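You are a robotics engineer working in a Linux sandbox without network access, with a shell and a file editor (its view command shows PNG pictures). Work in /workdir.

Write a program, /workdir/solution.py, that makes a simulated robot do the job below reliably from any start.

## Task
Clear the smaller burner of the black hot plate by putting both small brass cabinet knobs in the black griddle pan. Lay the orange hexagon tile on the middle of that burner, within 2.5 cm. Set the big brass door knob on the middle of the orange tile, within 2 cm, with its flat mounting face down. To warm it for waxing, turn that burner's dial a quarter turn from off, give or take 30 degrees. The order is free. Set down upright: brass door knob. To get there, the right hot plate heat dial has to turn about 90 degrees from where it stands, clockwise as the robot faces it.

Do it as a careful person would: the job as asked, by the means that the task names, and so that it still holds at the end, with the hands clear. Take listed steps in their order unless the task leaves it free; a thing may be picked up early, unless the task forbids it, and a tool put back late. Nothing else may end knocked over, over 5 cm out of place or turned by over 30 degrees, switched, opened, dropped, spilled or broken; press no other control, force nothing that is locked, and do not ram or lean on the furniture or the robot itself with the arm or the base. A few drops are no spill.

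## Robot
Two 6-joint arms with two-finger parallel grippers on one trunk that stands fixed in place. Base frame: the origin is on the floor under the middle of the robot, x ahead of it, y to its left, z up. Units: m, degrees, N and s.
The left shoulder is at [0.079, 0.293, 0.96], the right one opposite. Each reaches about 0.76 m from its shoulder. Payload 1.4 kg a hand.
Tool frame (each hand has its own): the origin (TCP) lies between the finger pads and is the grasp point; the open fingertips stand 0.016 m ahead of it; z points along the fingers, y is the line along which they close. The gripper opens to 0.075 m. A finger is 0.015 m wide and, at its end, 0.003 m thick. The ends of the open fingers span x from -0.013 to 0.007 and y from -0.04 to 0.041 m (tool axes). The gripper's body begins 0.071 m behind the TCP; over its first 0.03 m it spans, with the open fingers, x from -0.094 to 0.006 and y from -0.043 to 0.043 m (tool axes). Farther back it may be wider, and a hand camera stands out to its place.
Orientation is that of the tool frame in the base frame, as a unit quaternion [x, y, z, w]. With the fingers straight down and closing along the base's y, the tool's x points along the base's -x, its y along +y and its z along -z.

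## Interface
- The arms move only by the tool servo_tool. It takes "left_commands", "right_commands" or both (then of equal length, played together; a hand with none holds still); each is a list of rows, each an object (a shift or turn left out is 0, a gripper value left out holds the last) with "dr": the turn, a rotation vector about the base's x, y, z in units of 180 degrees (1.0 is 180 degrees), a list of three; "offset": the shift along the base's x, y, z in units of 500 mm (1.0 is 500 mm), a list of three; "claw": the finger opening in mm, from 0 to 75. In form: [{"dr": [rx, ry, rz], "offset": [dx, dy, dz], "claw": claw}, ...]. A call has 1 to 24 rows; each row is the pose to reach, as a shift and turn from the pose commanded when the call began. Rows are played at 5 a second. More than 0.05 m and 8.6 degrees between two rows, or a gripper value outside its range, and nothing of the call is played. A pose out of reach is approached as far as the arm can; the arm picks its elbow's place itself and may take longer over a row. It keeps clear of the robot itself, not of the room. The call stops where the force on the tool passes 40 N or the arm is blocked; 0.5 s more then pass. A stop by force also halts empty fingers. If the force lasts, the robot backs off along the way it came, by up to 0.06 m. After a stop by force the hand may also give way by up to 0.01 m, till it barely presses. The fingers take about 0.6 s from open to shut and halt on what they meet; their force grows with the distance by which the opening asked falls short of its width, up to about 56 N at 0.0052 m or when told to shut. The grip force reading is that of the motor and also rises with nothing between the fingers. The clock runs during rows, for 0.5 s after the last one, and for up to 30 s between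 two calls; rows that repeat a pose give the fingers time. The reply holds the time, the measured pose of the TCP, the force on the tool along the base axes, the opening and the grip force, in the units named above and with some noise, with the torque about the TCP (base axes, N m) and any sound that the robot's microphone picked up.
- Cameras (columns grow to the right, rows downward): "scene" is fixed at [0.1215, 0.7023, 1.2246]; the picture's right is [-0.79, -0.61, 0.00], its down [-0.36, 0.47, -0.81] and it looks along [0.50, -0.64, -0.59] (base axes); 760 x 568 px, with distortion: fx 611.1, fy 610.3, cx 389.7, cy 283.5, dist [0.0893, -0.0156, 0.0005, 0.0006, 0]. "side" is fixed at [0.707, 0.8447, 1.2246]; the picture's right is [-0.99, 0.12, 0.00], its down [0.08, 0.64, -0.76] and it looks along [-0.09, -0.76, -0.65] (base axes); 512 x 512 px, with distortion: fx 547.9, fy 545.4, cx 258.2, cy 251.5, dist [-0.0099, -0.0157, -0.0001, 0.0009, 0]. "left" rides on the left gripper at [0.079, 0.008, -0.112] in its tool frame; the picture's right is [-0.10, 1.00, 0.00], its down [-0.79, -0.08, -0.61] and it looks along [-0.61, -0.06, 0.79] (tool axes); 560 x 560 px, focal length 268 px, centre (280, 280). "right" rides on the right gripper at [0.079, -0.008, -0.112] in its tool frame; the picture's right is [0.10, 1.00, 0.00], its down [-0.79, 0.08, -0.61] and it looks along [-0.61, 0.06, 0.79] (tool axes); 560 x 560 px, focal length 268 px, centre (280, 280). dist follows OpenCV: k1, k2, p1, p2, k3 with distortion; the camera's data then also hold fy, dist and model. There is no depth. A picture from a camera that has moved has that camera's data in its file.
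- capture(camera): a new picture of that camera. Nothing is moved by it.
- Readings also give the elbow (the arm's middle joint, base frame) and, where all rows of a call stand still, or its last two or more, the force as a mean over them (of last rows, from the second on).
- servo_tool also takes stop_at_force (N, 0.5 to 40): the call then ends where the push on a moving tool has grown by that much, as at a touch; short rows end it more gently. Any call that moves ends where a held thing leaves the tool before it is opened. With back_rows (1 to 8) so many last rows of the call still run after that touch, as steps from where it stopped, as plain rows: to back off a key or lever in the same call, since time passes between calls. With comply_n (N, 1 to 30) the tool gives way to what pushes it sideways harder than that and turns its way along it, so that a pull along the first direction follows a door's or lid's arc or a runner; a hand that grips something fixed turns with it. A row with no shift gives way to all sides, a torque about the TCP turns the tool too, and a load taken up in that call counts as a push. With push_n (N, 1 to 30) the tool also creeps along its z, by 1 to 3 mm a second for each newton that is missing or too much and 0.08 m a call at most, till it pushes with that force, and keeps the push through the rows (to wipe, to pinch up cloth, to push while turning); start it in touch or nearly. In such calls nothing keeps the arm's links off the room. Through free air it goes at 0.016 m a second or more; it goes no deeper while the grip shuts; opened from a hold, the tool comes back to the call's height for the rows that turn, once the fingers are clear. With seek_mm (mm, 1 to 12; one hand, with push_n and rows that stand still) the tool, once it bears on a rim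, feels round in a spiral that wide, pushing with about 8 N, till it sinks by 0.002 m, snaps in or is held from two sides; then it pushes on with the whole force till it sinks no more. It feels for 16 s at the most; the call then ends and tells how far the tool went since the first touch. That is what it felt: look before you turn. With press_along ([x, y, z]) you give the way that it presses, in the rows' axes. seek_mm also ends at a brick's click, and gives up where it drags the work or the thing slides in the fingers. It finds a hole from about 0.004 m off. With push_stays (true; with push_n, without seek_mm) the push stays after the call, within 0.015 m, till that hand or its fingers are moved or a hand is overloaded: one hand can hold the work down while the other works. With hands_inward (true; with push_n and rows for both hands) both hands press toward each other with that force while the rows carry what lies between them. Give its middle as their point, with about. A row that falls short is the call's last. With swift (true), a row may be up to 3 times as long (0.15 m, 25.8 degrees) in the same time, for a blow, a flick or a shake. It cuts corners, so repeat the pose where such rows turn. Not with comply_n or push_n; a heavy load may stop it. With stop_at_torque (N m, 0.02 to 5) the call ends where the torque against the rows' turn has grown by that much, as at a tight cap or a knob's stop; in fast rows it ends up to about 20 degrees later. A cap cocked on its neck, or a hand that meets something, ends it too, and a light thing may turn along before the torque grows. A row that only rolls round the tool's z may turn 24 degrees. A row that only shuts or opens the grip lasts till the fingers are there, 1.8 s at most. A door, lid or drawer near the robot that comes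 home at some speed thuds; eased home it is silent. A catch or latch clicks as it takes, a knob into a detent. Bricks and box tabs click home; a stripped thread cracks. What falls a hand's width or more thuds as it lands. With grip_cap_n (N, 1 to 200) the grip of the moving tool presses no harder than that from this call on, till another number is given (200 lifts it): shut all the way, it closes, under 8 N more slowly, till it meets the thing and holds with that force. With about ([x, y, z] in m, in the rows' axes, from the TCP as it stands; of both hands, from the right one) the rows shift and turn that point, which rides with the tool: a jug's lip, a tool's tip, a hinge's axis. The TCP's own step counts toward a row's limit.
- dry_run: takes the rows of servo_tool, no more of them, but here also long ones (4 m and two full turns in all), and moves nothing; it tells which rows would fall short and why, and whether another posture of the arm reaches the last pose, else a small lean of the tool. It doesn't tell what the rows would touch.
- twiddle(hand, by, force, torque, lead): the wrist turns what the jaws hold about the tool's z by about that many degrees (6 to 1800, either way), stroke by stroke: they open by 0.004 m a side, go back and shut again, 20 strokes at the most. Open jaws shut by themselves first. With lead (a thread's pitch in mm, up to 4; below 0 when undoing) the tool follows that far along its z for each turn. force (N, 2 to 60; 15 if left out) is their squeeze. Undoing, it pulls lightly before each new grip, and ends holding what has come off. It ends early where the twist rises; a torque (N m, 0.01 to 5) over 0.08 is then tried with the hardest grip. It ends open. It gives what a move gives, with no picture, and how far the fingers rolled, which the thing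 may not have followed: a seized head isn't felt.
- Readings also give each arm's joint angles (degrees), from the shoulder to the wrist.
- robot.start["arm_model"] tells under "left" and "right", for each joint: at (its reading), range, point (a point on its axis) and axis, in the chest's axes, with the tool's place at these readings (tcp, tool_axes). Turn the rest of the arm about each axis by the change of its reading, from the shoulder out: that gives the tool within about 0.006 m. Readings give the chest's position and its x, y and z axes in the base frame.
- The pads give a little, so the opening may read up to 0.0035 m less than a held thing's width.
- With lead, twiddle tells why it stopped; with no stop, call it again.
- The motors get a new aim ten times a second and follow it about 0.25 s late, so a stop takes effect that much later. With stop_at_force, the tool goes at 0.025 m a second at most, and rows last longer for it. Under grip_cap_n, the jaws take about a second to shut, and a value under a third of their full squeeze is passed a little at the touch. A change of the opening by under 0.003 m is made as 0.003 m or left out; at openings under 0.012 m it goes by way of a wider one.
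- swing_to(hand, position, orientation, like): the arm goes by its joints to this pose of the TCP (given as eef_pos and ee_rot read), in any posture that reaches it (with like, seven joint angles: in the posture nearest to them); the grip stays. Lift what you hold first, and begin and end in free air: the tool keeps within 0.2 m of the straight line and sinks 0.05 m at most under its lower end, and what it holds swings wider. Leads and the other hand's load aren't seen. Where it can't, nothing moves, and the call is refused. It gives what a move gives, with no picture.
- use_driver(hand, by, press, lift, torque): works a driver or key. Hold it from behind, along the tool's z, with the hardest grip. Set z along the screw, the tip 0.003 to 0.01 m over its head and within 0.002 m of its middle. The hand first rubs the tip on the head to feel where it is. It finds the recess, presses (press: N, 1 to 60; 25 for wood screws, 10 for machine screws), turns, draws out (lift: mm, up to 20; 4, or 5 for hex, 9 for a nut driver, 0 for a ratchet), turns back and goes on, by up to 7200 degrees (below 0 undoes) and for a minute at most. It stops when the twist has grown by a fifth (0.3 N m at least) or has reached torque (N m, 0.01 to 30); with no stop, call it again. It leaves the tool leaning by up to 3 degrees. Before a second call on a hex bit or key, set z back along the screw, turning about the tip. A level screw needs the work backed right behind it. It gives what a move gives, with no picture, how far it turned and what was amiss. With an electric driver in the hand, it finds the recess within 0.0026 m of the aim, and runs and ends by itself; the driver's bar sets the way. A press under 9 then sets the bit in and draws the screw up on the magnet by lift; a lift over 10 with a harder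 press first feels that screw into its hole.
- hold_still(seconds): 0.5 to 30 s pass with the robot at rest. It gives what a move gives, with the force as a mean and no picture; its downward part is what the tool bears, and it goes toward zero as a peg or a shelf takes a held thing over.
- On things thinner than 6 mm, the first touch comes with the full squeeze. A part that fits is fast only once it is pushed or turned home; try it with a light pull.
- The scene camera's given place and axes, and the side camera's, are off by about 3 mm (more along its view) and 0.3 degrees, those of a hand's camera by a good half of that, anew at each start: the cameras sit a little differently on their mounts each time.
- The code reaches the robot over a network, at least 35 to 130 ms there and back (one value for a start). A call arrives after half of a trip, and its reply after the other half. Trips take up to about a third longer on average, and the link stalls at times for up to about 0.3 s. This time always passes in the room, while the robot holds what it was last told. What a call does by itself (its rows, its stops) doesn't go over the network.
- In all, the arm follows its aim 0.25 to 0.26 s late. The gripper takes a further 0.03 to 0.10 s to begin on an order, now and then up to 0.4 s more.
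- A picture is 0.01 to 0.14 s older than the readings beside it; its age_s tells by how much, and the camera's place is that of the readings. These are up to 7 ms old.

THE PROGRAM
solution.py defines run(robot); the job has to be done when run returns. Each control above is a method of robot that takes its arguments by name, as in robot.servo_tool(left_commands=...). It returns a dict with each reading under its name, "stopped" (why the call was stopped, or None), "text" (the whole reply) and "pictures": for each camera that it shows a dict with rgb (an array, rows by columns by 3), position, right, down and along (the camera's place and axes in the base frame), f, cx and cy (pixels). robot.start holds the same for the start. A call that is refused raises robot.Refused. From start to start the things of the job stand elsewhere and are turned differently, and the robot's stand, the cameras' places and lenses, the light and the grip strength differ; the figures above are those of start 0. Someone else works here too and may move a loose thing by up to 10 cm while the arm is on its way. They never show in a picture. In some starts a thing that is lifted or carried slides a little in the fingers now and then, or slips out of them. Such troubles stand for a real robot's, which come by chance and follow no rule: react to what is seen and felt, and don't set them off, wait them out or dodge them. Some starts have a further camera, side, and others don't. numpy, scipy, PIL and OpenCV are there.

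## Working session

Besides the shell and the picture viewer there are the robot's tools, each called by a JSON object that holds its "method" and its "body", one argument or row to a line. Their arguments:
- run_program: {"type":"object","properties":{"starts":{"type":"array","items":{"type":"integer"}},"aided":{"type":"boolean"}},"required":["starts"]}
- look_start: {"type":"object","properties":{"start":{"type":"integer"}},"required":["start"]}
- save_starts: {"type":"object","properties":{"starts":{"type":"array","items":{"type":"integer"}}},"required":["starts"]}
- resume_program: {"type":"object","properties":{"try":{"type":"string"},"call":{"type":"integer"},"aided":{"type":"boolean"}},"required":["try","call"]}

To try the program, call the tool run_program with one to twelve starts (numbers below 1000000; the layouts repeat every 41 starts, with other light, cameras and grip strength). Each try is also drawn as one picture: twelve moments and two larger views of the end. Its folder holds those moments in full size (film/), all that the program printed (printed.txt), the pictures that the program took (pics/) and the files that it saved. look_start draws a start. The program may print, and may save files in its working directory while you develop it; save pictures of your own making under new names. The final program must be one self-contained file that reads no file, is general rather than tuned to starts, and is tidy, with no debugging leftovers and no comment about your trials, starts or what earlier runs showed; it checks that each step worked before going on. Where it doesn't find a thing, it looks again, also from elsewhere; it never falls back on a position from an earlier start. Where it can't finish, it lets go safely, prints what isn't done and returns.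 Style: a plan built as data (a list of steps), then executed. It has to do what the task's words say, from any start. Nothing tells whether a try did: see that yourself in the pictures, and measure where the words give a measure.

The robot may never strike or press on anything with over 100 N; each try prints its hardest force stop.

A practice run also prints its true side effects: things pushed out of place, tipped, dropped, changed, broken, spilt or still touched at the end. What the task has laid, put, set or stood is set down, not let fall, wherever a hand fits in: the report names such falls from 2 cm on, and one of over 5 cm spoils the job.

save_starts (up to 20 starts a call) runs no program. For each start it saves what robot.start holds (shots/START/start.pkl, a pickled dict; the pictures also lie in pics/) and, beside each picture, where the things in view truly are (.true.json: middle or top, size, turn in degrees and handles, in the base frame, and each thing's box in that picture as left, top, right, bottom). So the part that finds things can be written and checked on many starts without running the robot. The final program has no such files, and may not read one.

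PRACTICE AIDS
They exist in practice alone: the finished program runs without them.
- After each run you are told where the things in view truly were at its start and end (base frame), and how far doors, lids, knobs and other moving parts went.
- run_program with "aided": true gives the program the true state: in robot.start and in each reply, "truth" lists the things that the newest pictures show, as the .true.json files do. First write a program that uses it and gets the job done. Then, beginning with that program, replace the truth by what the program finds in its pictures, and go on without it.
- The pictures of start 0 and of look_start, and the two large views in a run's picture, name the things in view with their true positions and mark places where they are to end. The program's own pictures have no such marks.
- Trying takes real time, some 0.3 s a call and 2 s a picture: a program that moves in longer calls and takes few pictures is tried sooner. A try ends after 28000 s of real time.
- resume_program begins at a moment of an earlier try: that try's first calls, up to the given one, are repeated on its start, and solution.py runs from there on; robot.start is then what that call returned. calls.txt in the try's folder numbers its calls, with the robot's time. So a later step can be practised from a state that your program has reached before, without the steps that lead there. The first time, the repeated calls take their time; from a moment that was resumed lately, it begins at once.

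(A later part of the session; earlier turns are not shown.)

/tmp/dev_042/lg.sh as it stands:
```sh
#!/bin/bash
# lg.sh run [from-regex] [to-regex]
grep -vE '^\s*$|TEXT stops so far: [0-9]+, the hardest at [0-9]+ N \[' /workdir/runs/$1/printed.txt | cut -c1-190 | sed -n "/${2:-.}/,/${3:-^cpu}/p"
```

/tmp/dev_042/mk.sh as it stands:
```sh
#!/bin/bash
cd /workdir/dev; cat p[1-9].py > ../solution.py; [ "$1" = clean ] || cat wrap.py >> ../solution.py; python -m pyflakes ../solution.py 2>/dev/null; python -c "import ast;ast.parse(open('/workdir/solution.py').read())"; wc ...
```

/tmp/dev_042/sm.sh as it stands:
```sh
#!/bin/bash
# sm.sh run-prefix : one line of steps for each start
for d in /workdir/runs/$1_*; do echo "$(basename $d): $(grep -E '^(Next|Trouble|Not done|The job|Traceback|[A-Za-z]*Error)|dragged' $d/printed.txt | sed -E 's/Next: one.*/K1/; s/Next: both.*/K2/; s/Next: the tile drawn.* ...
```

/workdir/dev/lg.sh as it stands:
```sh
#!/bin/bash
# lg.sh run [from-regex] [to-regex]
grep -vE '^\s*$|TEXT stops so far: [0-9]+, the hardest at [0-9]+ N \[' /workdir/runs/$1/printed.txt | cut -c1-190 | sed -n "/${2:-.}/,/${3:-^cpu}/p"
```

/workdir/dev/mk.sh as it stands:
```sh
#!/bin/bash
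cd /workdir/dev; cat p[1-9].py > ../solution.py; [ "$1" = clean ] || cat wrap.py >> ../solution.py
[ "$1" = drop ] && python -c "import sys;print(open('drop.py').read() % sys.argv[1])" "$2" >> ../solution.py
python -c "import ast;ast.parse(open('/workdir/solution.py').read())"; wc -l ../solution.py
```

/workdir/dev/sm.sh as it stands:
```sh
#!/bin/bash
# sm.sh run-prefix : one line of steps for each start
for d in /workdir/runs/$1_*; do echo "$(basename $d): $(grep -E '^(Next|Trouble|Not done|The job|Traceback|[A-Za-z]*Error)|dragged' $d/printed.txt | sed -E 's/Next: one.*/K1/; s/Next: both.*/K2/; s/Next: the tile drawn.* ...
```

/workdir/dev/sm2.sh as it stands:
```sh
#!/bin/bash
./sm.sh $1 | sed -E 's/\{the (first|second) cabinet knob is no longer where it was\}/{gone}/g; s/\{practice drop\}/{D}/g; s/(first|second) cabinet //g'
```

View /workdir/runs/059_start239/film.png

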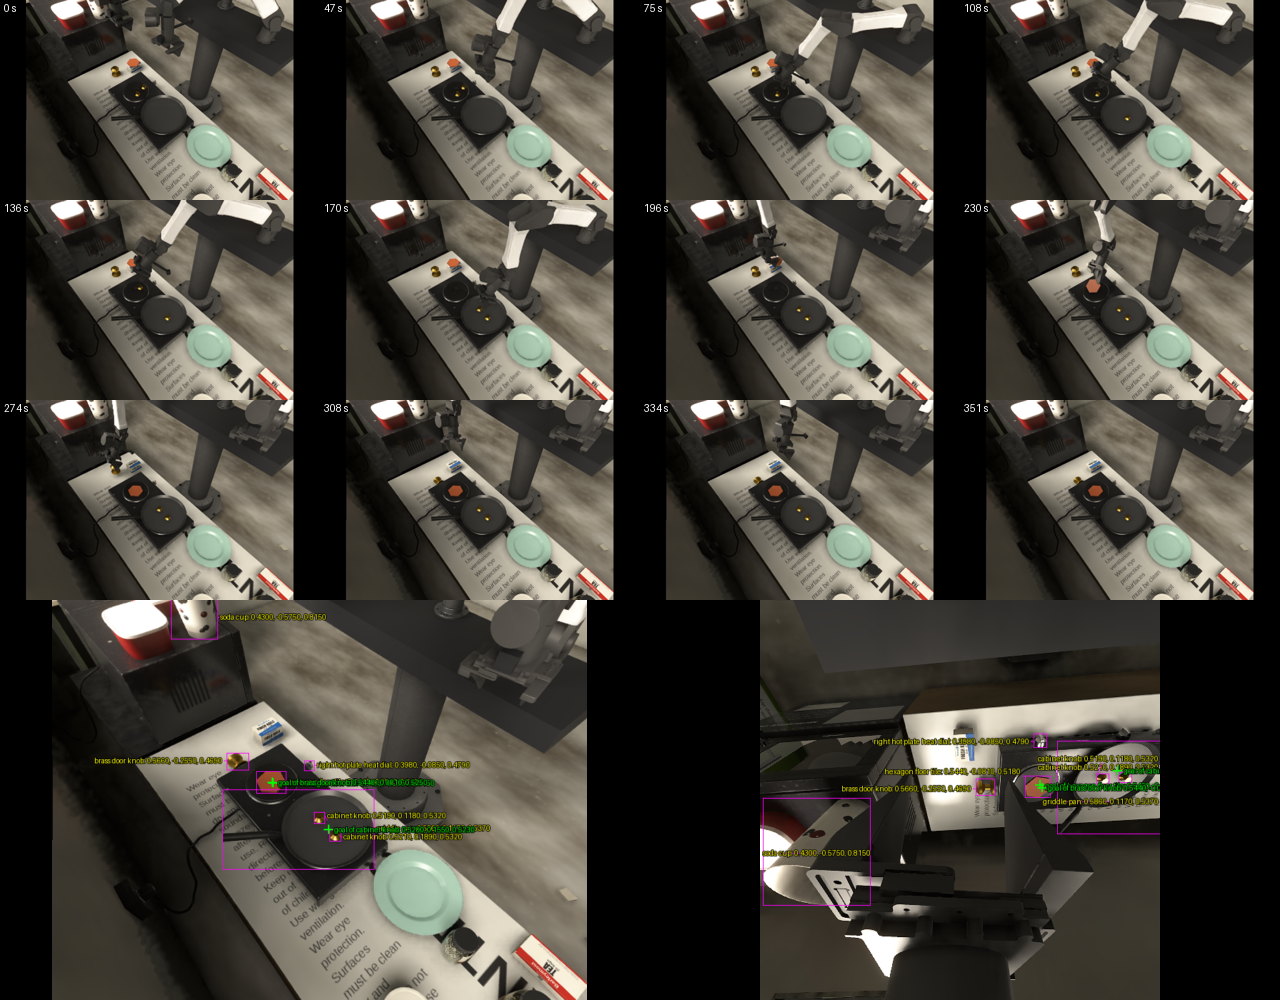

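```bash
cd /workdir/dev && ./mk.sh drop "{'tile': (2,.05,.8), 'steps': (5,)}"
```

```text
2021 ../solution.py
```

{"method": "run_program", "body": {
  "starts": [228,229,231,233,235,237,239,203],
  "aided": true
}}

```text
start 228: the program ran to its end; ended at 412 s after 197 calls; force stops 0; side effects: hex tile was dropped, not set down; hexagon floor tile was let fall 8 cm into its place; picture: runs/060_start228/film.png
truly, at the start (base frame, m): cabinet knob middle [0.59, -0.07, 0.527], turned 180.0 degrees; griddle pan middle [0.686, 0.117, 0.537], turned -30.0 degrees; cabinet knob middle [0.65, -0.05, 0.527], turned 180.0 degrees; hexagon floor tile middle [0.5, -0.32, 0.493], turned 180.0 degrees; right plate top [0.64, -0.085, 0.515], turned -90.0 degrees; brass door knob middle [0.638, -0.331, 0.472], turned -139.0 degrees; right hot plate heat dial middle [0.499, -0.085, 0.479], turned to 210.0 degrees (shut 210.0, open 0.0); left hot plate heat dial middle [0.499, 0.165, 0.479], turned to 210.0 degrees (shut 210.0, open 0.0); soda cup middle [0.53, -0.575, 0.815], turned 180.0 degrees; finish nail box middle [0.5, -0.32, 0.465], turned 180.0 degrees; hot plate middle [0.635, 0.04, 0.477], turned -90.0 degrees
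truly, at the end (base frame, m): cabinet knob middle [0.566, 0.122, 0.532], turned -163.0 degrees; griddle pan middle [0.686, 0.117, 0.537], turned -30.0 degrees; cabinet knob middle [0.623, 0.118, 0.532], turned -141.0 degrees; hexagon floor tile middle [0.551, -0.273, 0.479], turned 99.0 degrees; right plate top [0.64, -0.085, 0.515], turned -90.0 degrees; brass door knob middle [0.638, -0.331, 0.472], turned -139.0 degrees; right hot plate heat dial middle [0.499, -0.085, 0.479], turned to 210.0 degrees (shut 210.0, open 0.0); soda cup middle [0.53, -0.575, 0.815], turned 180.0 degrees
truly, parts that move: right hot plate heat dial turns from 210 (shut) to 0 (open) degrees: 210 at the start, 210 to 210 on the way, 210 at the end; left hot plate heat dial turns from 210 (shut) to 0 (open) degrees: 210 at the start, 210 to 210 on the way, 210 at the end; microwave door turns from 0 (shut) to 100 (open) degrees: 0 at the start, 0 to 0 on the way, 0 at the end; microwave turntable turns from 0 (shut) to 90 (open) degrees: 0 at the start, 0 to 0 on the way, 0 at the end

start 229: the program ran to its end; ended at 348 s after 148 calls; force stops 0; side effects: hex tile was dropped, not set down; hexagon floor tile was let fall 7 cm into its place; picture: runs/060_start229/film.png
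truly, at the start (base frame, m): cabinet knob middle [0.54, 0.18, 0.527], turned -180.0 degrees; griddle pan middle [0.636, 0.367, 0.537], turned -30.0 degrees; cabinet knob middle [0.6, 0.2, 0.527], turned -180.0 degrees; hexagon floor tile middle [0.45, -0.07, 0.493], turned 180.0 degrees; right plate top [0.59, 0.165, 0.515], turned -90.0 degrees; brass door knob middle [0.573, -0.089, 0.472], turned 151.0 degrees; right hot plate heat dial middle [0.449, 0.165, 0.479], turned to 210.0 degrees (shut 210.0, open 0.0); soda cup middle [0.48, -0.325, 0.815], turned 180.0 degrees; finish nail box middle [0.45, -0.07, 0.465], turned 180.0 degrees; takeout box middle [0.65, -0.36, 0.77], turned -90.0 degrees; left hot plate heat dial middle [0.449, 0.415, 0.479], turned to 210.0 degrees (shut 210.0, open 0.0); microwave door middle [0.398, -0.464, 0.591], turned to 0.0 degrees (shut 0.0, open 100.0)
truly, at the end (base frame, m): cabinet knob middle [0.569, 0.438, 0.532], turned -148.0 degrees; griddle pan middle [0.636, 0.367, 0.537], turned -30.0 degrees; cabinet knob middle [0.572, 0.369, 0.532], turned -158.0 degrees; hexagon floor tile middle [0.521, -0.033, 0.47], turned -139.0 degrees; right plate top [0.59, 0.165, 0.515], turned -90.0 degrees; brass door knob middle [0.573, -0.089, 0.472], turned 151.0 degrees; right hot plate heat dial middle [0.449, 0.165, 0.479], turned to 210.0 degrees (shut 210.0, open 0.0); soda cup middle [0.48, -0.325, 0.815], turned 180.0 degrees; takeout box middle [0.52, -0.54, 0.76], turned -90.0 degrees; microwave door middle [0.398, -0.464, 0.591], turned to 0.0 degrees (shut 0.0, open 100.0); takeout box middle [0.65, -0.36, 0.77], turned -90.0 degrees
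truly, parts that move: right hot plate heat dial turns from 210 (shut) to 0 (open) degrees: 210 at the start, 210 to 210 on the way, 210 at the end; left hot plate heat dial turns from 210 (shut) to 0 (open) degrees: 210 at the start, 210 to 210 on the way, 210 at the end; microwave door turns from 0 (shut) to 100 (open) degrees: 0 at the start, 0 to 0 on the way, 0 at the end

start 231: the program ran to its end; ended at 610 s after 255 calls; force stops 0; side effects: none; picture: runs/060_start231/film.png
truly, at the start (base frame, m): cabinet knob middle [0.54, 0.08, 0.527], turned 180.0 degrees; griddle pan middle [0.636, 0.267, 0.537], turned -30.0 degrees; cabinet knob middle [0.6, 0.1, 0.527], turned 180.0 degrees; hexagon floor tile middle [0.45, -0.17, 0.493], turned 180.0 degrees; right plate top [0.59, 0.065, 0.515], turned -90.0 degrees; brass door knob middle [0.586, -0.213, 0.472], turned 125.0 degrees; right hot plate heat dial middle [0.449, 0.065, 0.479], turned to 210.0 degrees (shut 210.0, open 0.0); soda cup middle [0.48, -0.425, 0.815], turned 180.0 degrees; finish nail box middle [0.45, -0.17, 0.465], turned 180.0 degrees; takeout box middle [0.65, -0.46, 0.77], turned -90.0 degrees; left hot plate heat dial middle [0.449, 0.315, 0.479], turned to 210.0 degrees (shut 210.0, open 0.0)
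truly, at the end (base frame, m): cabinet knob middle [0.574, 0.334, 0.532], turned -153.0 degrees; griddle pan middle [0.636, 0.267, 0.537], turned -30.0 degrees; cabinet knob middle [0.571, 0.269, 0.532], turned -162.0 degrees; hexagon floor tile middle [0.379, -0.091, 0.443], turned 77.0 degrees; right plate top [0.59, 0.065, 0.515], turned -90.0 degrees; brass door knob middle [0.586, -0.213, 0.472], turned 125.0 degrees; right hot plate heat dial middle [0.449, 0.065, 0.479], turned to 210.0 degrees (shut 210.0, open 0.0); soda cup middle [0.48, -0.425, 0.815], turned 180.0 degrees; microwave door middle [0.398, -0.564, 0.591], turned to 0.0 degrees (shut 0.0, open 100.0); takeout box middle [0.52, -0.64, 0.76], turned -90.0 degrees
truly, parts that move: right hot plate heat dial turns from 210 (shut) to 0 (open) degrees: 210 at the start, 210 to 210 on the way, 210 at the end; left hot plate heat dial turns from 210 (shut) to 0 (open) degrees: 210 at the start, 210 to 210 on the way, 210 at the end; microwave door turns from 0 (shut) to 100 (open) degrees: 0 at the start, 0 to 0 on the way, 0 at the end

start 233: the program ran to its end; ended at 489 s after 212 calls; force stops 0; side effects: hex tile was dropped, not set down; hexagon floor tile was let fall 7 cm into its place; picture: runs/060_start233/film.png
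truly, at the start (base frame, m): cabinet knob middle [0.438, -0.396, 0.527], turned 135.0 degrees; griddle pan middle [0.638, -0.331, 0.537], turned -75.0 degrees; cabinet knob middle [0.495, -0.424, 0.527], turned 135.0 degrees; hexagon floor tile middle [0.198, -0.509, 0.493], turned 135.0 degrees; right plate top [0.463, -0.442, 0.515], turned -135.0 degrees; brass door knob middle [0.252, -0.655, 0.472], turned 119.0 degrees; right hot plate heat dial middle [0.363, -0.342, 0.479], turned to 210.0 degrees (shut 210.0, open 0.0); finish nail box middle [0.198, -0.509, 0.465], turned 135.0 degrees; soda cup middle [0.039, -0.711, 0.815], turned 135.0 degrees; left hot plate heat dial middle [0.54, -0.165, 0.479], turned to 210.0 degrees (shut 210.0, open 0.0); hot plate middle [0.548, -0.35, 0.477], turned -135.0 degrees
truly, at the end (base frame, m): cabinet knob middle [0.608, -0.283, 0.534], turned -179.0 degrees; griddle pan middle [0.638, -0.331, 0.537], turned -75.0 degrees; cabinet knob middle [0.644, -0.233, 0.532], turned 158.0 degrees; hexagon floor tile middle [0.25, -0.507, 0.478], turned 166.0 degrees; right plate top [0.463, -0.442, 0.515], turned -135.0 degrees; brass door knob middle [0.252, -0.655, 0.472], turned 119.0 degrees; right hot plate heat dial middle [0.363, -0.342, 0.479], turned to 210.0 degrees (shut 210.0, open 0.0); soda cup middle [0.039, -0.711, 0.815], turned 135.0 degrees
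truly, parts that move: right hot plate heat dial turns from 210 (shut) to 0 (open) degrees: 210 at the start, 210 to 210 on the way, 210 at the end; left hot plate heat dial turns from 210 (shut) to 0 (open) degrees: 210 at the start, 210 to 210 on the way, 210 at the end; microwave door turns from 0 (shut) to 100 (open) degrees: 0 at the start, 0 to 0 on the way, 0 at the end

start 235: the program ran to its end; ended at 383 s after 180 calls; force stops 0; side effects: hex tile was dropped, not set down; hexagon floor tile was let fall 10 cm into its place; picture: runs/060_start235/film.png
truly, at the start (base frame, m): cabinet knob middle [0.54, -0.02, 0.527], turned 180.0 degrees; griddle pan middle [0.636, 0.167, 0.537], turned -30.0 degrees; cabinet knob middle [0.6, 0.0, 0.527], turned 180.0 degrees; hexagon floor tile middle [0.45, -0.27, 0.493], turned 180.0 degrees; right plate top [0.59, -0.035, 0.515], turned -90.0 degrees; brass door knob middle [0.567, -0.237, 0.472], turned -16.0 degrees; right hot plate heat dial middle [0.449, -0.035, 0.479], turned to 210.0 degrees (shut 210.0, open 0.0); soda cup middle [0.48, -0.525, 0.815], turned 180.0 degrees; left hot plate heat dial middle [0.449, 0.215, 0.479], turned to 210.0 degrees (shut 210.0, open 0.0); hot plate middle [0.585, 0.09, 0.477], turned -90.0 degrees; finish nail box middle [0.45, -0.27, 0.465], turned 180.0 degrees; takeout box middle [0.65, -0.56, 0.77], turned -90.0 degrees
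truly, at the end (base frame, m): cabinet knob middle [0.567, 0.239, 0.532], turned -153.0 degrees; griddle pan middle [0.636, 0.167, 0.537], turned -30.0 degrees; cabinet knob middle [0.574, 0.167, 0.532], turned -166.0 degrees; hexagon floor tile middle [0.535, -0.31, 0.443], turned -145.0 degrees; right plate top [0.59, -0.035, 0.515], turned -90.0 degrees; brass door knob middle [0.567, -0.237, 0.472], turned -16.0 degrees; right hot plate heat dial middle [0.449, -0.035, 0.479], turned to 210.0 degrees (shut 210.0, open 0.0); soda cup middle [0.48, -0.525, 0.815], turned 180.0 degrees
truly, parts that move: right hot plate heat dial turns from 210 (shut) to 0 (open) degrees: 210 at the start, 210 to 210 on the way, 210 at the end; left hot plate heat dial turns from 210 (shut) to 0 (open) degrees: 210 at the start, 210 to 210 on the way, 210 at the end; microwave door turns from 0 (shut) to 100 (open) degrees: 0 at the start, 0 to 0 on the way, 0 at the end

start 237: the program ran to its end; ended at 258 s after 124 calls; force stops 0; side effects: hex tile was dropped, not set down; hexagon floor tile was let fall 13 cm into its place; picture: runs/060_start237/film.png
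truly, at the start (base frame, m): cabinet knob middle [0.59, 0.03, 0.527], turned 180.0 degrees; griddle pan middle [0.686, 0.217, 0.537], turned -30.0 degrees; cabinet knob middle [0.65, 0.05, 0.527], turned 180.0 degrees; hexagon floor tile middle [0.5, -0.22, 0.493], turned 180.0 degrees; right plate top [0.64, 0.015, 0.515], turned -90.0 degrees; brass door knob middle [0.635, -0.243, 0.472], turned -47.0 degrees; right hot plate heat dial middle [0.499, 0.015, 0.479], turned to 210.0 degrees (shut 210.0, open 0.0); soda cup middle [0.53, -0.475, 0.815], turned 180.0 degrees; takeout box middle [0.7, -0.51, 0.77], turned -90.0 degrees; finish nail box middle [0.5, -0.22, 0.465], turned 180.0 degrees; microwave door middle [0.448, -0.614, 0.591], turned to 0.0 degrees (shut 0.0, open 100.0); left hot plate heat dial middle [0.499, 0.265, 0.479], turned to 210.0 degrees (shut 210.0, open 0.0); takeout box middle [0.57, -0.69, 0.76], turned -90.0 degrees
truly, at the end (base frame, m): cabinet knob middle [0.622, 0.291, 0.532], turned -154.0 degrees; griddle pan middle [0.686, 0.217, 0.537], turned -30.0 degrees; cabinet knob middle [0.622, 0.218, 0.532], turned -165.0 degrees; hexagon floor tile middle [0.598, -0.181, 0.443], turned -52.0 degrees; right plate top [0.64, 0.015, 0.515], turned -90.0 degrees; brass door knob middle [0.636, -0.245, 0.472], turned -47.0 degrees; right hot plate heat dial middle [0.499, 0.015, 0.479], turned to 210.0 degrees (shut 210.0, open 0.0); soda cup middle [0.53, -0.475, 0.815], turned 180.0 degrees
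truly, parts that move: right hot plate heat dial turns from 210 (shut) to 0 (open) degrees: 210 at the start, 210 to 210 on the way, 210 at the end; microwave door turns from 0 (shut) to 100 (open) degrees: 0 at the start, 0 to 0 on the way, 0 at the end; left hot plate heat dial turns from 210 (shut) to 0 (open) degrees: 210 at the start, 210 to 210 on the way, 210 at the end

start 239: the program ran to its end; ended at 386 s after 180 calls; force stops 0; side effects: none; picture: runs/060_start239/film.png
truly, at the start (base frame, m): cabinet knob middle [0.49, -0.07, 0.527], turned 180.0 degrees; griddle pan middle [0.586, 0.117, 0.537], turned -30.0 degrees; cabinet knob middle [0.55, -0.05, 0.527], turned 180.0 degrees; hexagon floor tile middle [0.4, -0.32, 0.493], turned 180.0 degrees; right plate top [0.54, -0.085, 0.515], turned -90.0 degrees; brass door knob middle [0.531, -0.352, 0.472], turned -165.0 degrees; right hot plate heat dial middle [0.399, -0.085, 0.479], turned to 210.0 degrees (shut 210.0, open 0.0); soda cup middle [0.43, -0.575, 0.815], turned 180.0 degrees; finish nail box middle [0.4, -0.32, 0.465], turned 180.0 degrees; left hot plate heat dial middle [0.399, 0.165, 0.479], turned to 210.0 degrees (shut 210.0, open 0.0); takeout box middle [0.6, -0.61, 0.77], turned -90.0 degrees; hot plate middle [0.535, 0.04, 0.477], turned -90.0 degrees
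truly, at the end (base frame, m): cabinet knob middle [0.52, 0.189, 0.532], turned -152.0 degrees; griddle pan middle [0.586, 0.117, 0.537], turned -30.0 degrees; cabinet knob middle [0.521, 0.118, 0.532], turned -166.0 degrees; hexagon floor tile middle [0.421, -0.279, 0.443], turned 172.0 degrees; right plate top [0.54, -0.085, 0.515], turned -90.0 degrees; brass door knob middle [0.531, -0.352, 0.472], turned -165.0 degrees; right hot plate heat dial middle [0.399, -0.085, 0.479], turned to 210.0 degrees (shut 210.0, open 0.0); soda cup middle [0.43, -0.575, 0.815], turned 180.0 degrees
truly, parts that move: right hot plate heat dial turns from 210 (shut) to 0 (open) degrees: 210 at the start, 210 to 210 on the way, 210 at the end; left hot plate heat dial turns from 210 (shut) to 0 (open) degrees: 210 at the start, 210 to 210 on the way, 210 at the end; microwave door turns from 0 (shut) to 100 (open) degrees: 0 at the start, 0 to 0 on the way, 0 at the end

start 203: the program ran to its end; ended at 295 s after 132 calls; force stops 0; side effects: hex tile was dropped, not set down; hexagon floor tile was let fall 10 cm into its place; picture: runs/060_start203/film.png
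truly, at the start (base frame, m): cabinet knob middle [0.54, 0.18, 0.527], turned -180.0 degrees; griddle pan middle [0.636, 0.367, 0.537], turned -30.0 degrees; cabinet knob middle [0.6, 0.2, 0.527], turned -180.0 degrees; hexagon floor tile middle [0.45, -0.07, 0.493], turned 180.0 degrees; right plate top [0.59, 0.165, 0.515], turned -90.0 degrees; brass door knob middle [0.556, -0.081, 0.472], turned 67.0 degrees; right hot plate heat dial middle [0.449, 0.165, 0.479], turned to 210.0 degrees (shut 210.0, open 0.0); soda cup middle [0.48, -0.325, 0.815], turned 180.0 degrees; finish nail box middle [0.45, -0.07, 0.465], turned 180.0 degrees; left hot plate heat dial middle [0.449, 0.415, 0.479], turned to 210.0 degrees (shut 210.0, open 0.0); hot plate middle [0.585, 0.29, 0.477], turned -90.0 degrees; takeout box middle [0.65, -0.36, 0.77], turned -90.0 degrees
truly, at the end (base frame, m): cabinet knob middle [0.573, 0.441, 0.532], turned -149.0 degrees; griddle pan middle [0.636, 0.367, 0.537], turned -30.0 degrees; cabinet knob middle [0.574, 0.372, 0.532], turned -162.0 degrees; hexagon floor tile middle [0.526, -0.015, 0.443], turned 140.0 degrees; right plate top [0.59, 0.165, 0.515], turned -90.0 degrees; brass door knob middle [0.556, -0.083, 0.472], turned 68.0 degrees; right hot plate heat dial middle [0.449, 0.165, 0.479], turned to 210.0 degrees (shut 210.0, open 0.0); soda cup middle [0.48, -0.325, 0.815], turned 180.0 degrees; takeout box middle [0.52, -0.54, 0.76], turned -90.0 degrees; microwave door middle [0.398, -0.464, 0.591], turned to 0.0 degrees (shut 0.0, open 100.0); takeout box middle [0.65, -0.36, 0.77], turned -90.0 degrees
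truly, parts that move: right hot plate heat dial turns from 210 (shut) to 0 (open) degrees: 210 at the start, 210 to 210 on the way, 210 at the end; left hot plate heat dial turns from 210 (shut) to 0 (open) degrees: 210 at the start, 210 to 210 on the way, 210 at the end; microwave door turns from 0 (shut) to 100 (open) degrees: 0 at the start, 0 to 0 on the way, 0 at the end
```

```bash
cd /workdir/dev && for s in 228 229 231 233 235 237 239 203; do echo == $s; ./lg.sh 060_start$s 'the tile on the burner' 'XXXX' | grep -E 'DROP|TRUE (hex|fin)|observe|Trouble|Next|TEXT' | sed -E 's/(firs|seco|door) e\[[^]]*\]//g; s/hexagon floor //; s/ +/ /g; s/observe.*(tile)/\1/' | cut -c1-110 | awk '!(/Trouble/ && seen[$0]++ > 0)' | grep -v Next | head -16; done; ./sm2.sh 060 | cut -c1-260; for f in ../runs/0{4,5}*/printed.txt; do grep -A3 'took tile' $f | grep -E 'left the tool' | cut -c1-100| sed "s|^|$(basename $(dirname $f)) |"; done; cat ../runs/0{4,5}*/printed.txt | grep -c 'took tile'
```

```text
== 228
 [139] DROP tile 6 20 [ 513.6 -284.4 583.5]
Trouble: practice drop
 [145] TRUE tile [0.551, -0.273, 0.479] 99.0 90
 [147] tile e[ 5.1 3.6 14.5] box [10.1 44. ] -1
Trouble: the tile is no longer where it was
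 [154] tile e[ 4.4 4. 14.5] box [ 9.4 43.3] -1
 [161] tile e[ 2.4 3.6 14.5] box [ 7.4 42.9] -1
 [168] tile e[ 6.2 3.5 14.5] box [11.2 42.9] -2
 [175] tile e[ 4.5 3. 14.5] box [ 9.5 43.3] 0
 [182] tile e[ 7.6 4.9 -35.5] box [ 9.5 43.3] 0
Trouble: no arm can slide the tile over an edge
 [187] tile e[-7.7 0.1 14.5] box [ 0.3 43.4] 0
 [194] tile e[ 4.6 2.9 14.5] box [ 9.5 43.2] 0
 [197] tile LOST box [ 9.5 43.2] 0
== 229
 [86] DROP tile 7 19 [482.2 -12.9 582.8]
Trouble: practice drop
 [92] TRUE tile [0.515, -0.019, 0.479] -108.0 90
 [94] tile e[ 2.3 -0.6 14.5] box [30.3 4.4] 11
 [106] TRUE tile [0.519, -0.033, 0.47] -140.0 46
 [108] tile e[ 2.7 -4. 23.5] box [25.7 1. ] 8
 [120] tile e[ -6.4 5.8 -26.5] box [26.1 1. ] 8
Trouble: no arm can slide the tile over an edge
 [124] tile e[ -6.4 2.2 -26.5] box [26.1 0.9] 8
 [129] tile e[ -3.2 -11.3 -26.5] box [26.1 0.9] 8
 [134] tile e[ -4.6 -3.5 -26.5] box [26.1 0.9] 8
 [139] tile e[ -6. 1.6 -26.5] box [26.1 0.9] 8
 [144] tile e[ -1.7 -14. -26.5] box [26.2 0.9] 8
 [148] tile e[-10.7 4. -26.5] box [26.2 0.9] 8
== 231
 [99] DROP tile 6 19 [ 462.6 -122.6 586.5]
Trouble: practice drop
 [105] TRUE tile [0.528, -0.105, 0.443] 63.0 180
 [107] tile e[1. 0. 0.5] box [ 2.4 -2.8] 4
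 [117] TRUE tile [0.485, -0.093, 0.443] 78.0 180
 [119] tile e[0.1 0. 0.5] box [ 2.4 -2.9] 4
 [129] TRUE tile [0.431, -0.088, 0.443] 79.0 180
 [131] tile e[ 0.1 -0.1 0.5] box [ 2.5 -2.9] 4
 [140] TRUE tile [0.377, -0.083, 0.443] 82.0 180
 [142] tile e[-0.9 -0.6 0.5] box [ 2.5 -2.9] 4
 [150] TRUE tile [0.368, -0.082, 0.443] 79.0 180
 [152] tile e[-0.2 -0.2 0.5] box [ 2.6 -3. ] 4
Trouble: the fingers did not get hold of the tile
 [167] TRUE tile [0.378, -0.086, 0.443] 80.0 180
 [169] tile e[-0.7 -1.1 0.5] box [ 2.6 -2.9] 4
 [179] TRUE tile [0.371, -0.084, 0.443] 77.0 180
== 233
 [151] DROP tile 6 19 [ 233.9 -488.8 577.7]
Trouble: practice drop
 [157] TRUE tile [0.25, -0.507, 0.478] 166.0 70
 [159] tile e[-0.5 2. 15.5] LYING box [10.7 -0.8] 2
Trouble: the tile is no longer where it was
 [168] tile e[ -3.4 -7.9 -34.5] LYING box [10.7 -0.8] 2
Trouble: no arm can slide the tile over an edge
 [173] tile e[-3.5 2. 15.5] LYING box [ 7. -0.] 3
 [184] tile e[-0.3 2.4 15.5] LYING box [10.2 0.3] 2
 [193] tile e[ -4.5 -6.8 -34.5] LYING box [10.2 0.3] 2
 [198] tile e[-3.5 2.4 15.5] LYING box [ 7.7 -0.4] 3
 [209] tile e[-0.8 3.1 15.5] LYING box [11.1 -0.4] 2
 [212] tile e[ 5.2 13.6 15.5] LYING box [-1.2 41.3] 1
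== 235
 [89] DROP tile 5 21 [ 426.5 -260.2 603.4]
Trouble: practice drop
 [95] TRUE tile [0.544, -0.305, 0.443] -132.0 0
 [97] tile e[0.3 0.3 0.5] box [ 0.5 -0.6] 2
 [106] TRUE tile [0.539, -0.305, 0.443] -134.0 0
 [108] tile e[-0.2 0.3 0.5] box [ 0.5 -0.6] 2
 [120] tile e[-0.7 0.8 0.5] box [ 1.5 -0.6] 2
 [131] tile e[-0.6 -0.7 0.5] box [ 1.5 -0.6] 2
 [140] TRUE tile [0.536, -0.308, 0.443] -141.0 0
 [142] tile e[-0.1 0.3 0.5] box [ 2.5 -0.5] 3
 [153] tile e[-0.1 -0.2 0.5] box [ 2.5 -0.5] 3
 [164] tile e[-1.1 0.3 0.5] box [ 2.5 -0.5] 3
 [176] tile e[-0.1 -0.3 0.5] box [ 2.5 -0.5] 3
 [180] tile e[-0.1 -0.3 0.5] box [ 2.5 -0.5] 3
== 237
 [78] DROP tile 9 22 [ 543. -153.2 600.5]
Trouble: practice drop
 [84] TRUE tile [0.598, -0.181, 0.443] -52.0 180
 [86] tile e[ 0.3 -0.2 0.5] box [ 2.1 -1.1] 3
Trouble: no arm can slide the tile over an edge
 [91] tile e[-0.6 0.3 0.5] box [ 2.1 -1.1] 3
 [96] tile e[-0.7 -0.3 0.5] box [ 2.1 -1.1] 3
 [101] tile e[-0.2 -0.2 0.5] box [ 2.1 -1.1] 3
 [106] tile e[-0.7 0.3 0.5] box [ 2.1 -1.1] 3
 [111] tile e[-0.2 -0.2 0.5] box [ 2.1 -1.1] 3
 [116] tile e[-0.2 0.3 0.5] box [ 2.1 -1.1] 3
 [121] tile e[-0.7 0.3 0.5] box [ 2.1 -1.1] 3
 [124] tile e[-1.2 0.3 0.5] box [ 2.1 -1.1] 3
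== 239
 [81] DROP tile 15 23 [ 488. -180.5 595. ]
Trouble: practice drop
 [87] TRUE tile [0.491, -0.287, 0.443] 168.0 180
 [89] tile e[ 0.3 -0.6 0.5] box [ 1.2 -0.1] 0
 [98] TRUE tile [0.484, -0.288, 0.443] 166.0 180
 [100] tile e[-0.6 -0.6 0.5] box [ 2.3 -0.1] 0
 [111] tile e[-0.1 -0. 0.5] box [ 2.3 -0.1] 0
 [121] TRUE tile [0.452, -0.281, 0.443] 165.0 180
 [121] TRUE finish nail box [0.376, -0.324, 0.465] -165.0 0
 [123] tile e[-1.1 -0.4 0.5] box [25.3 3.9] -15
 [137] tile e[-0.6 -0.4 0.5] box [25.4 3.9] -15
 [150] tile e[-0.6 0.1 0.5] box [26.3 3.8] -15
 [163] tile e[-1.1 0.1 0.5] box [26.3 3.8] -15
 [174] TRUE tile [0.421, -0.279, 0.443] 172.0 180
 [174] TRUE finish nail box [0.352, -0.331, 0.465] -158.0 0
 [176] tile e[-0.6 0.2 0.5] box [49.3 10.8] -22
== 203
 [86] DROP tile 9 16 [530.1 55.1 566.1]
Trouble: practice drop
 [92] TRUE tile [0.526, -0.015, 0.443] 140.0 180
 [94] tile e[ 1.1 -2. 0.5] box [-2.3 1.3] 0
Trouble: no arm can slide the tile over an edge
 [99] tile e[ 0.5 -1. 0.5] box [-1.9 1.3] 0
 [104] tile e[ 0.5 -1. 0.5] box [-1.9 1.2] 0
 [109] tile e[ 0.9 -1. 0.5] box [-1.9 1.3] 0
 [114] tile e[ 0.6 -1. 0.5] box [-1.8 1.3] 0
 [119] tile e[ 0.6 -1.5 0.5] box [-1.8 1.3] 0
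 [124] tile e[ 1. -0.9 0.5] box [-1.9 1.3] 0
 [129] tile e[ 0. -0.9 0.5] box [-1.8 1.3] 0
 [132] tile e[ 0.5 -1.4 0.5] box [-1.8 1.3] 0
060_start203: K1 K2 draw lay {D} draw {no arm can slide the tile over an edge} draw {no arm can slide the tile over an edge} draw {no arm can slide the tile over an edge} draw {no arm can slide the tile over an edge} draw {no arm can slide the tile over an edg
060_start228: K1 K2 {the right arm was stopped: stopped in row 9 (right hand): the held thi} K2 K2 draw lay {D} draw {the tile is no longer where it was} draw {the tile is no longer where it was} draw {the tile is no longer where it was} draw {the tile is no l
060_start229: K1 K2 draw lay {D} draw draw draw {no arm can slide the tile over an edge} draw {no arm can slide the tile over an edge} draw {no arm can slide the tile over an edge} draw {no arm can slide the tile over an edge} draw {no arm can slide the tile o
060_start231: K1 {the left arm was stopped: stopped in row 9 (left hand): the held thing} K1 K2 draw lay {D} draw draw draw draw lay {the fingers did not get hold of the tile} draw lay {the fingers did not get hold of the tile} draw lay {the fingers did not ge
060_start233: K1 {gone} K1 {the right arm was stopped: stopped in row 8 (right hand): the held thi} K1 {the right arm was stopped: stopped in row 8 (right hand): the held thi} K1 K2 (drag) K2 draw lay {D} lay {the tile is no longer where it was} draw {no arm c
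060_start235: K1 K2 draw lay {D} draw draw draw draw draw draw draw Not done: the tile drawn over an edge; the tile on the burner; the tile on the burner's middle 
060_start237: K1 K2 draw lay {D} draw {no arm can slide the tile over an edge} draw {no arm can slide the tile over an edge} draw {no arm can slide the tile over an edge} draw {no arm can slide the tile over an edge} draw {no arm can slide the tile over an edg
060_start239: K1 K2 draw lay {D} draw draw draw draw draw draw draw Not done: the tile drawn over an edge; the tile on the burner; the tile on the burner's middle 
047_start39       [101] TEXT stopped in row 5 (left hand): the held thing left the tool; the commanded pose is n
047_start39 Trouble: the left arm was stopped: stopped in row 5 (left hand): the held thing left the tool; the c
78
```

```bash
cd /workdir/dev && grep -l 'the tile is no longer' ../runs/0[345]*/printed.txt; ls -d ../runs/0[345]*_start* | wc -l; grep -c 'no longer where' ../runs/05[458]*/printed.txt | grep -v ':0' | wc -l;  ./lg.sh 060_start231 'the tile on the burner' 'XXXX' | sed -n '/\[142\]/,/\[181\]/p' | sed -E 's/(firs|seco|door) e\[[^]]*\]//g' | cut -c1-230; grep survey ../runs/060_start231/printed.txt | cut -c1-200; ls ../runs/060_start231 | head -50 | tr '\n' ' '
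```

```text
../runs/035_start105/printed.txt
../runs/035_start83/printed.txt
../runs/035_start97/printed.txt
../runs/046_start28/printed.txt
../runs/046_start4/printed.txt
../runs/047_start39/printed.txt
149
6
   [142] observe ri sc si tile e[-0.9 -0.6  0.5]    box [ 2.5 -2.9] 4
Next: the tile drawn over an edge
   [143] travel right c7.8 h0 p70 i18 err [-0.2  0.1 -0.2]
   [144] aim tile e[-0.9 -0.7  0.5]  shift [0.9 0.5 0.4] off [0.1 0.1 0.2 0.9 1.2 2.1]
   [145] settle [-0.4 -0.5  0.5] sag [ 0.2 -0.4  0.3 -0.   0.1  0.2]
      [150] TRUE hexagon floor tile [0.368, -0.082, 0.443] 79.0 180
   [152] observe ri sc si tile e[-0.2 -0.2  0.5]    box [ 2.6 -3. ] 4
Next: the tile on the burner
   [154] travel right c0.1 h-10 p90 i12 err [ 1.   0.2 -0.2]
   [156] travel left c5.4 h-45 p42 i16 err [-2.   1.  -4.1]
   [157] aim tile e[-0.1 -0.1  0.5]  shift [-0.  -0.5  0. ] off [ 0.1  0.2  0.3 -2.5 -2.5 -3.2]
   [158] settle [ 1.   0.7 -0.4] sag [ 0.  -0.2  0.1  0.3  0.2 -0. ]
   [161] settle [ 1.4 -1.3  1.7] sag [ 0.  -0.3 -0.1  0.2  0.2  0.1]
   [163] grip [  0. 200.] 0.0 err [ 0.5 -1.2  1.3] F [-1.5, -0.5, 0.9]
Trouble: the fingers did not get hold of the tile
   [166] travel left c0.0 h-48 p70 i172 err [ 3.  -0.5  3.3]
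      [167] TRUE hexagon floor tile [0.378, -0.086, 0.443] 80.0 180
   [167] update 0.66 True [-0.3  0.1  0.6 -3.  -2.3 -3.2]
   [169] observe le sc si tile e[-0.7 -1.1  0.5]    box [ 2.6 -2.9] 4
Next: the tile drawn over an edge
   [170] travel left c0.1 h10 p90 i12 err [-1.5  0.2  1.1]
   [172] travel right c8.7 h0 p70 i18 err [-0.9  0.6 -2.2]
   [173] aim tile e[-0.6 -1.2  0.5]  shift [0.9 1.  0.4] off [0.3 0.  0.3 0.8 1.3 2.2]
   [174] settle [-0.7 -0.1  0.9] sag [ 0.1 -0.3  0.2  0.1  0.1  0.1]
      [179] TRUE hexagon floor tile [0.371, -0.084, 0.443] 77.0 180
   [181] observe ri sc si tile e[-0.2 -0.7  0.5]    box [ 2.7 -2.9] 4
   [4] survey True [590.2  64.4 439.4] -0.1 pan [-19.7 240.1] corner [-238.7 -415.2] [ 0.  -0.  -0.  -2.9 -2.4 -3. ] [-0.1  0.  -0.   0.4  1.1  2.1]
   [10] survey True [590.4  64.7 440.4] -0.0 pan [-19.7 240.3] corner [-239.  -414.9] [ 0.   0.  -0.  -3.  -2.2 -3.1] [-0.   0.  -0.   0.5  1.4  2.1]
calls.txt film film.png pics printed.txt solution.py upd.pkl v011.jpg v015.jpg v017.jpg v031.jpg v035.jpg v037.jpg v049.jpg v055.jpg v059.jpg v061.jpg v070.jpg v076.jpg v082.jpg v089.jpg v093.jpg v105.jpg v109.jpg v117.jpg v121.jpg v129.jpg v133.jpg v140.jpg v144.jpg v150.jpg v157.jpg v167.jpg v173.jpg v179.jpg v186.jpg v195.jpg v201.jpg v207.jpg v214.jpg v222.jpg v228.jpg v235.jpg v242.jpg v250.jpg 
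```

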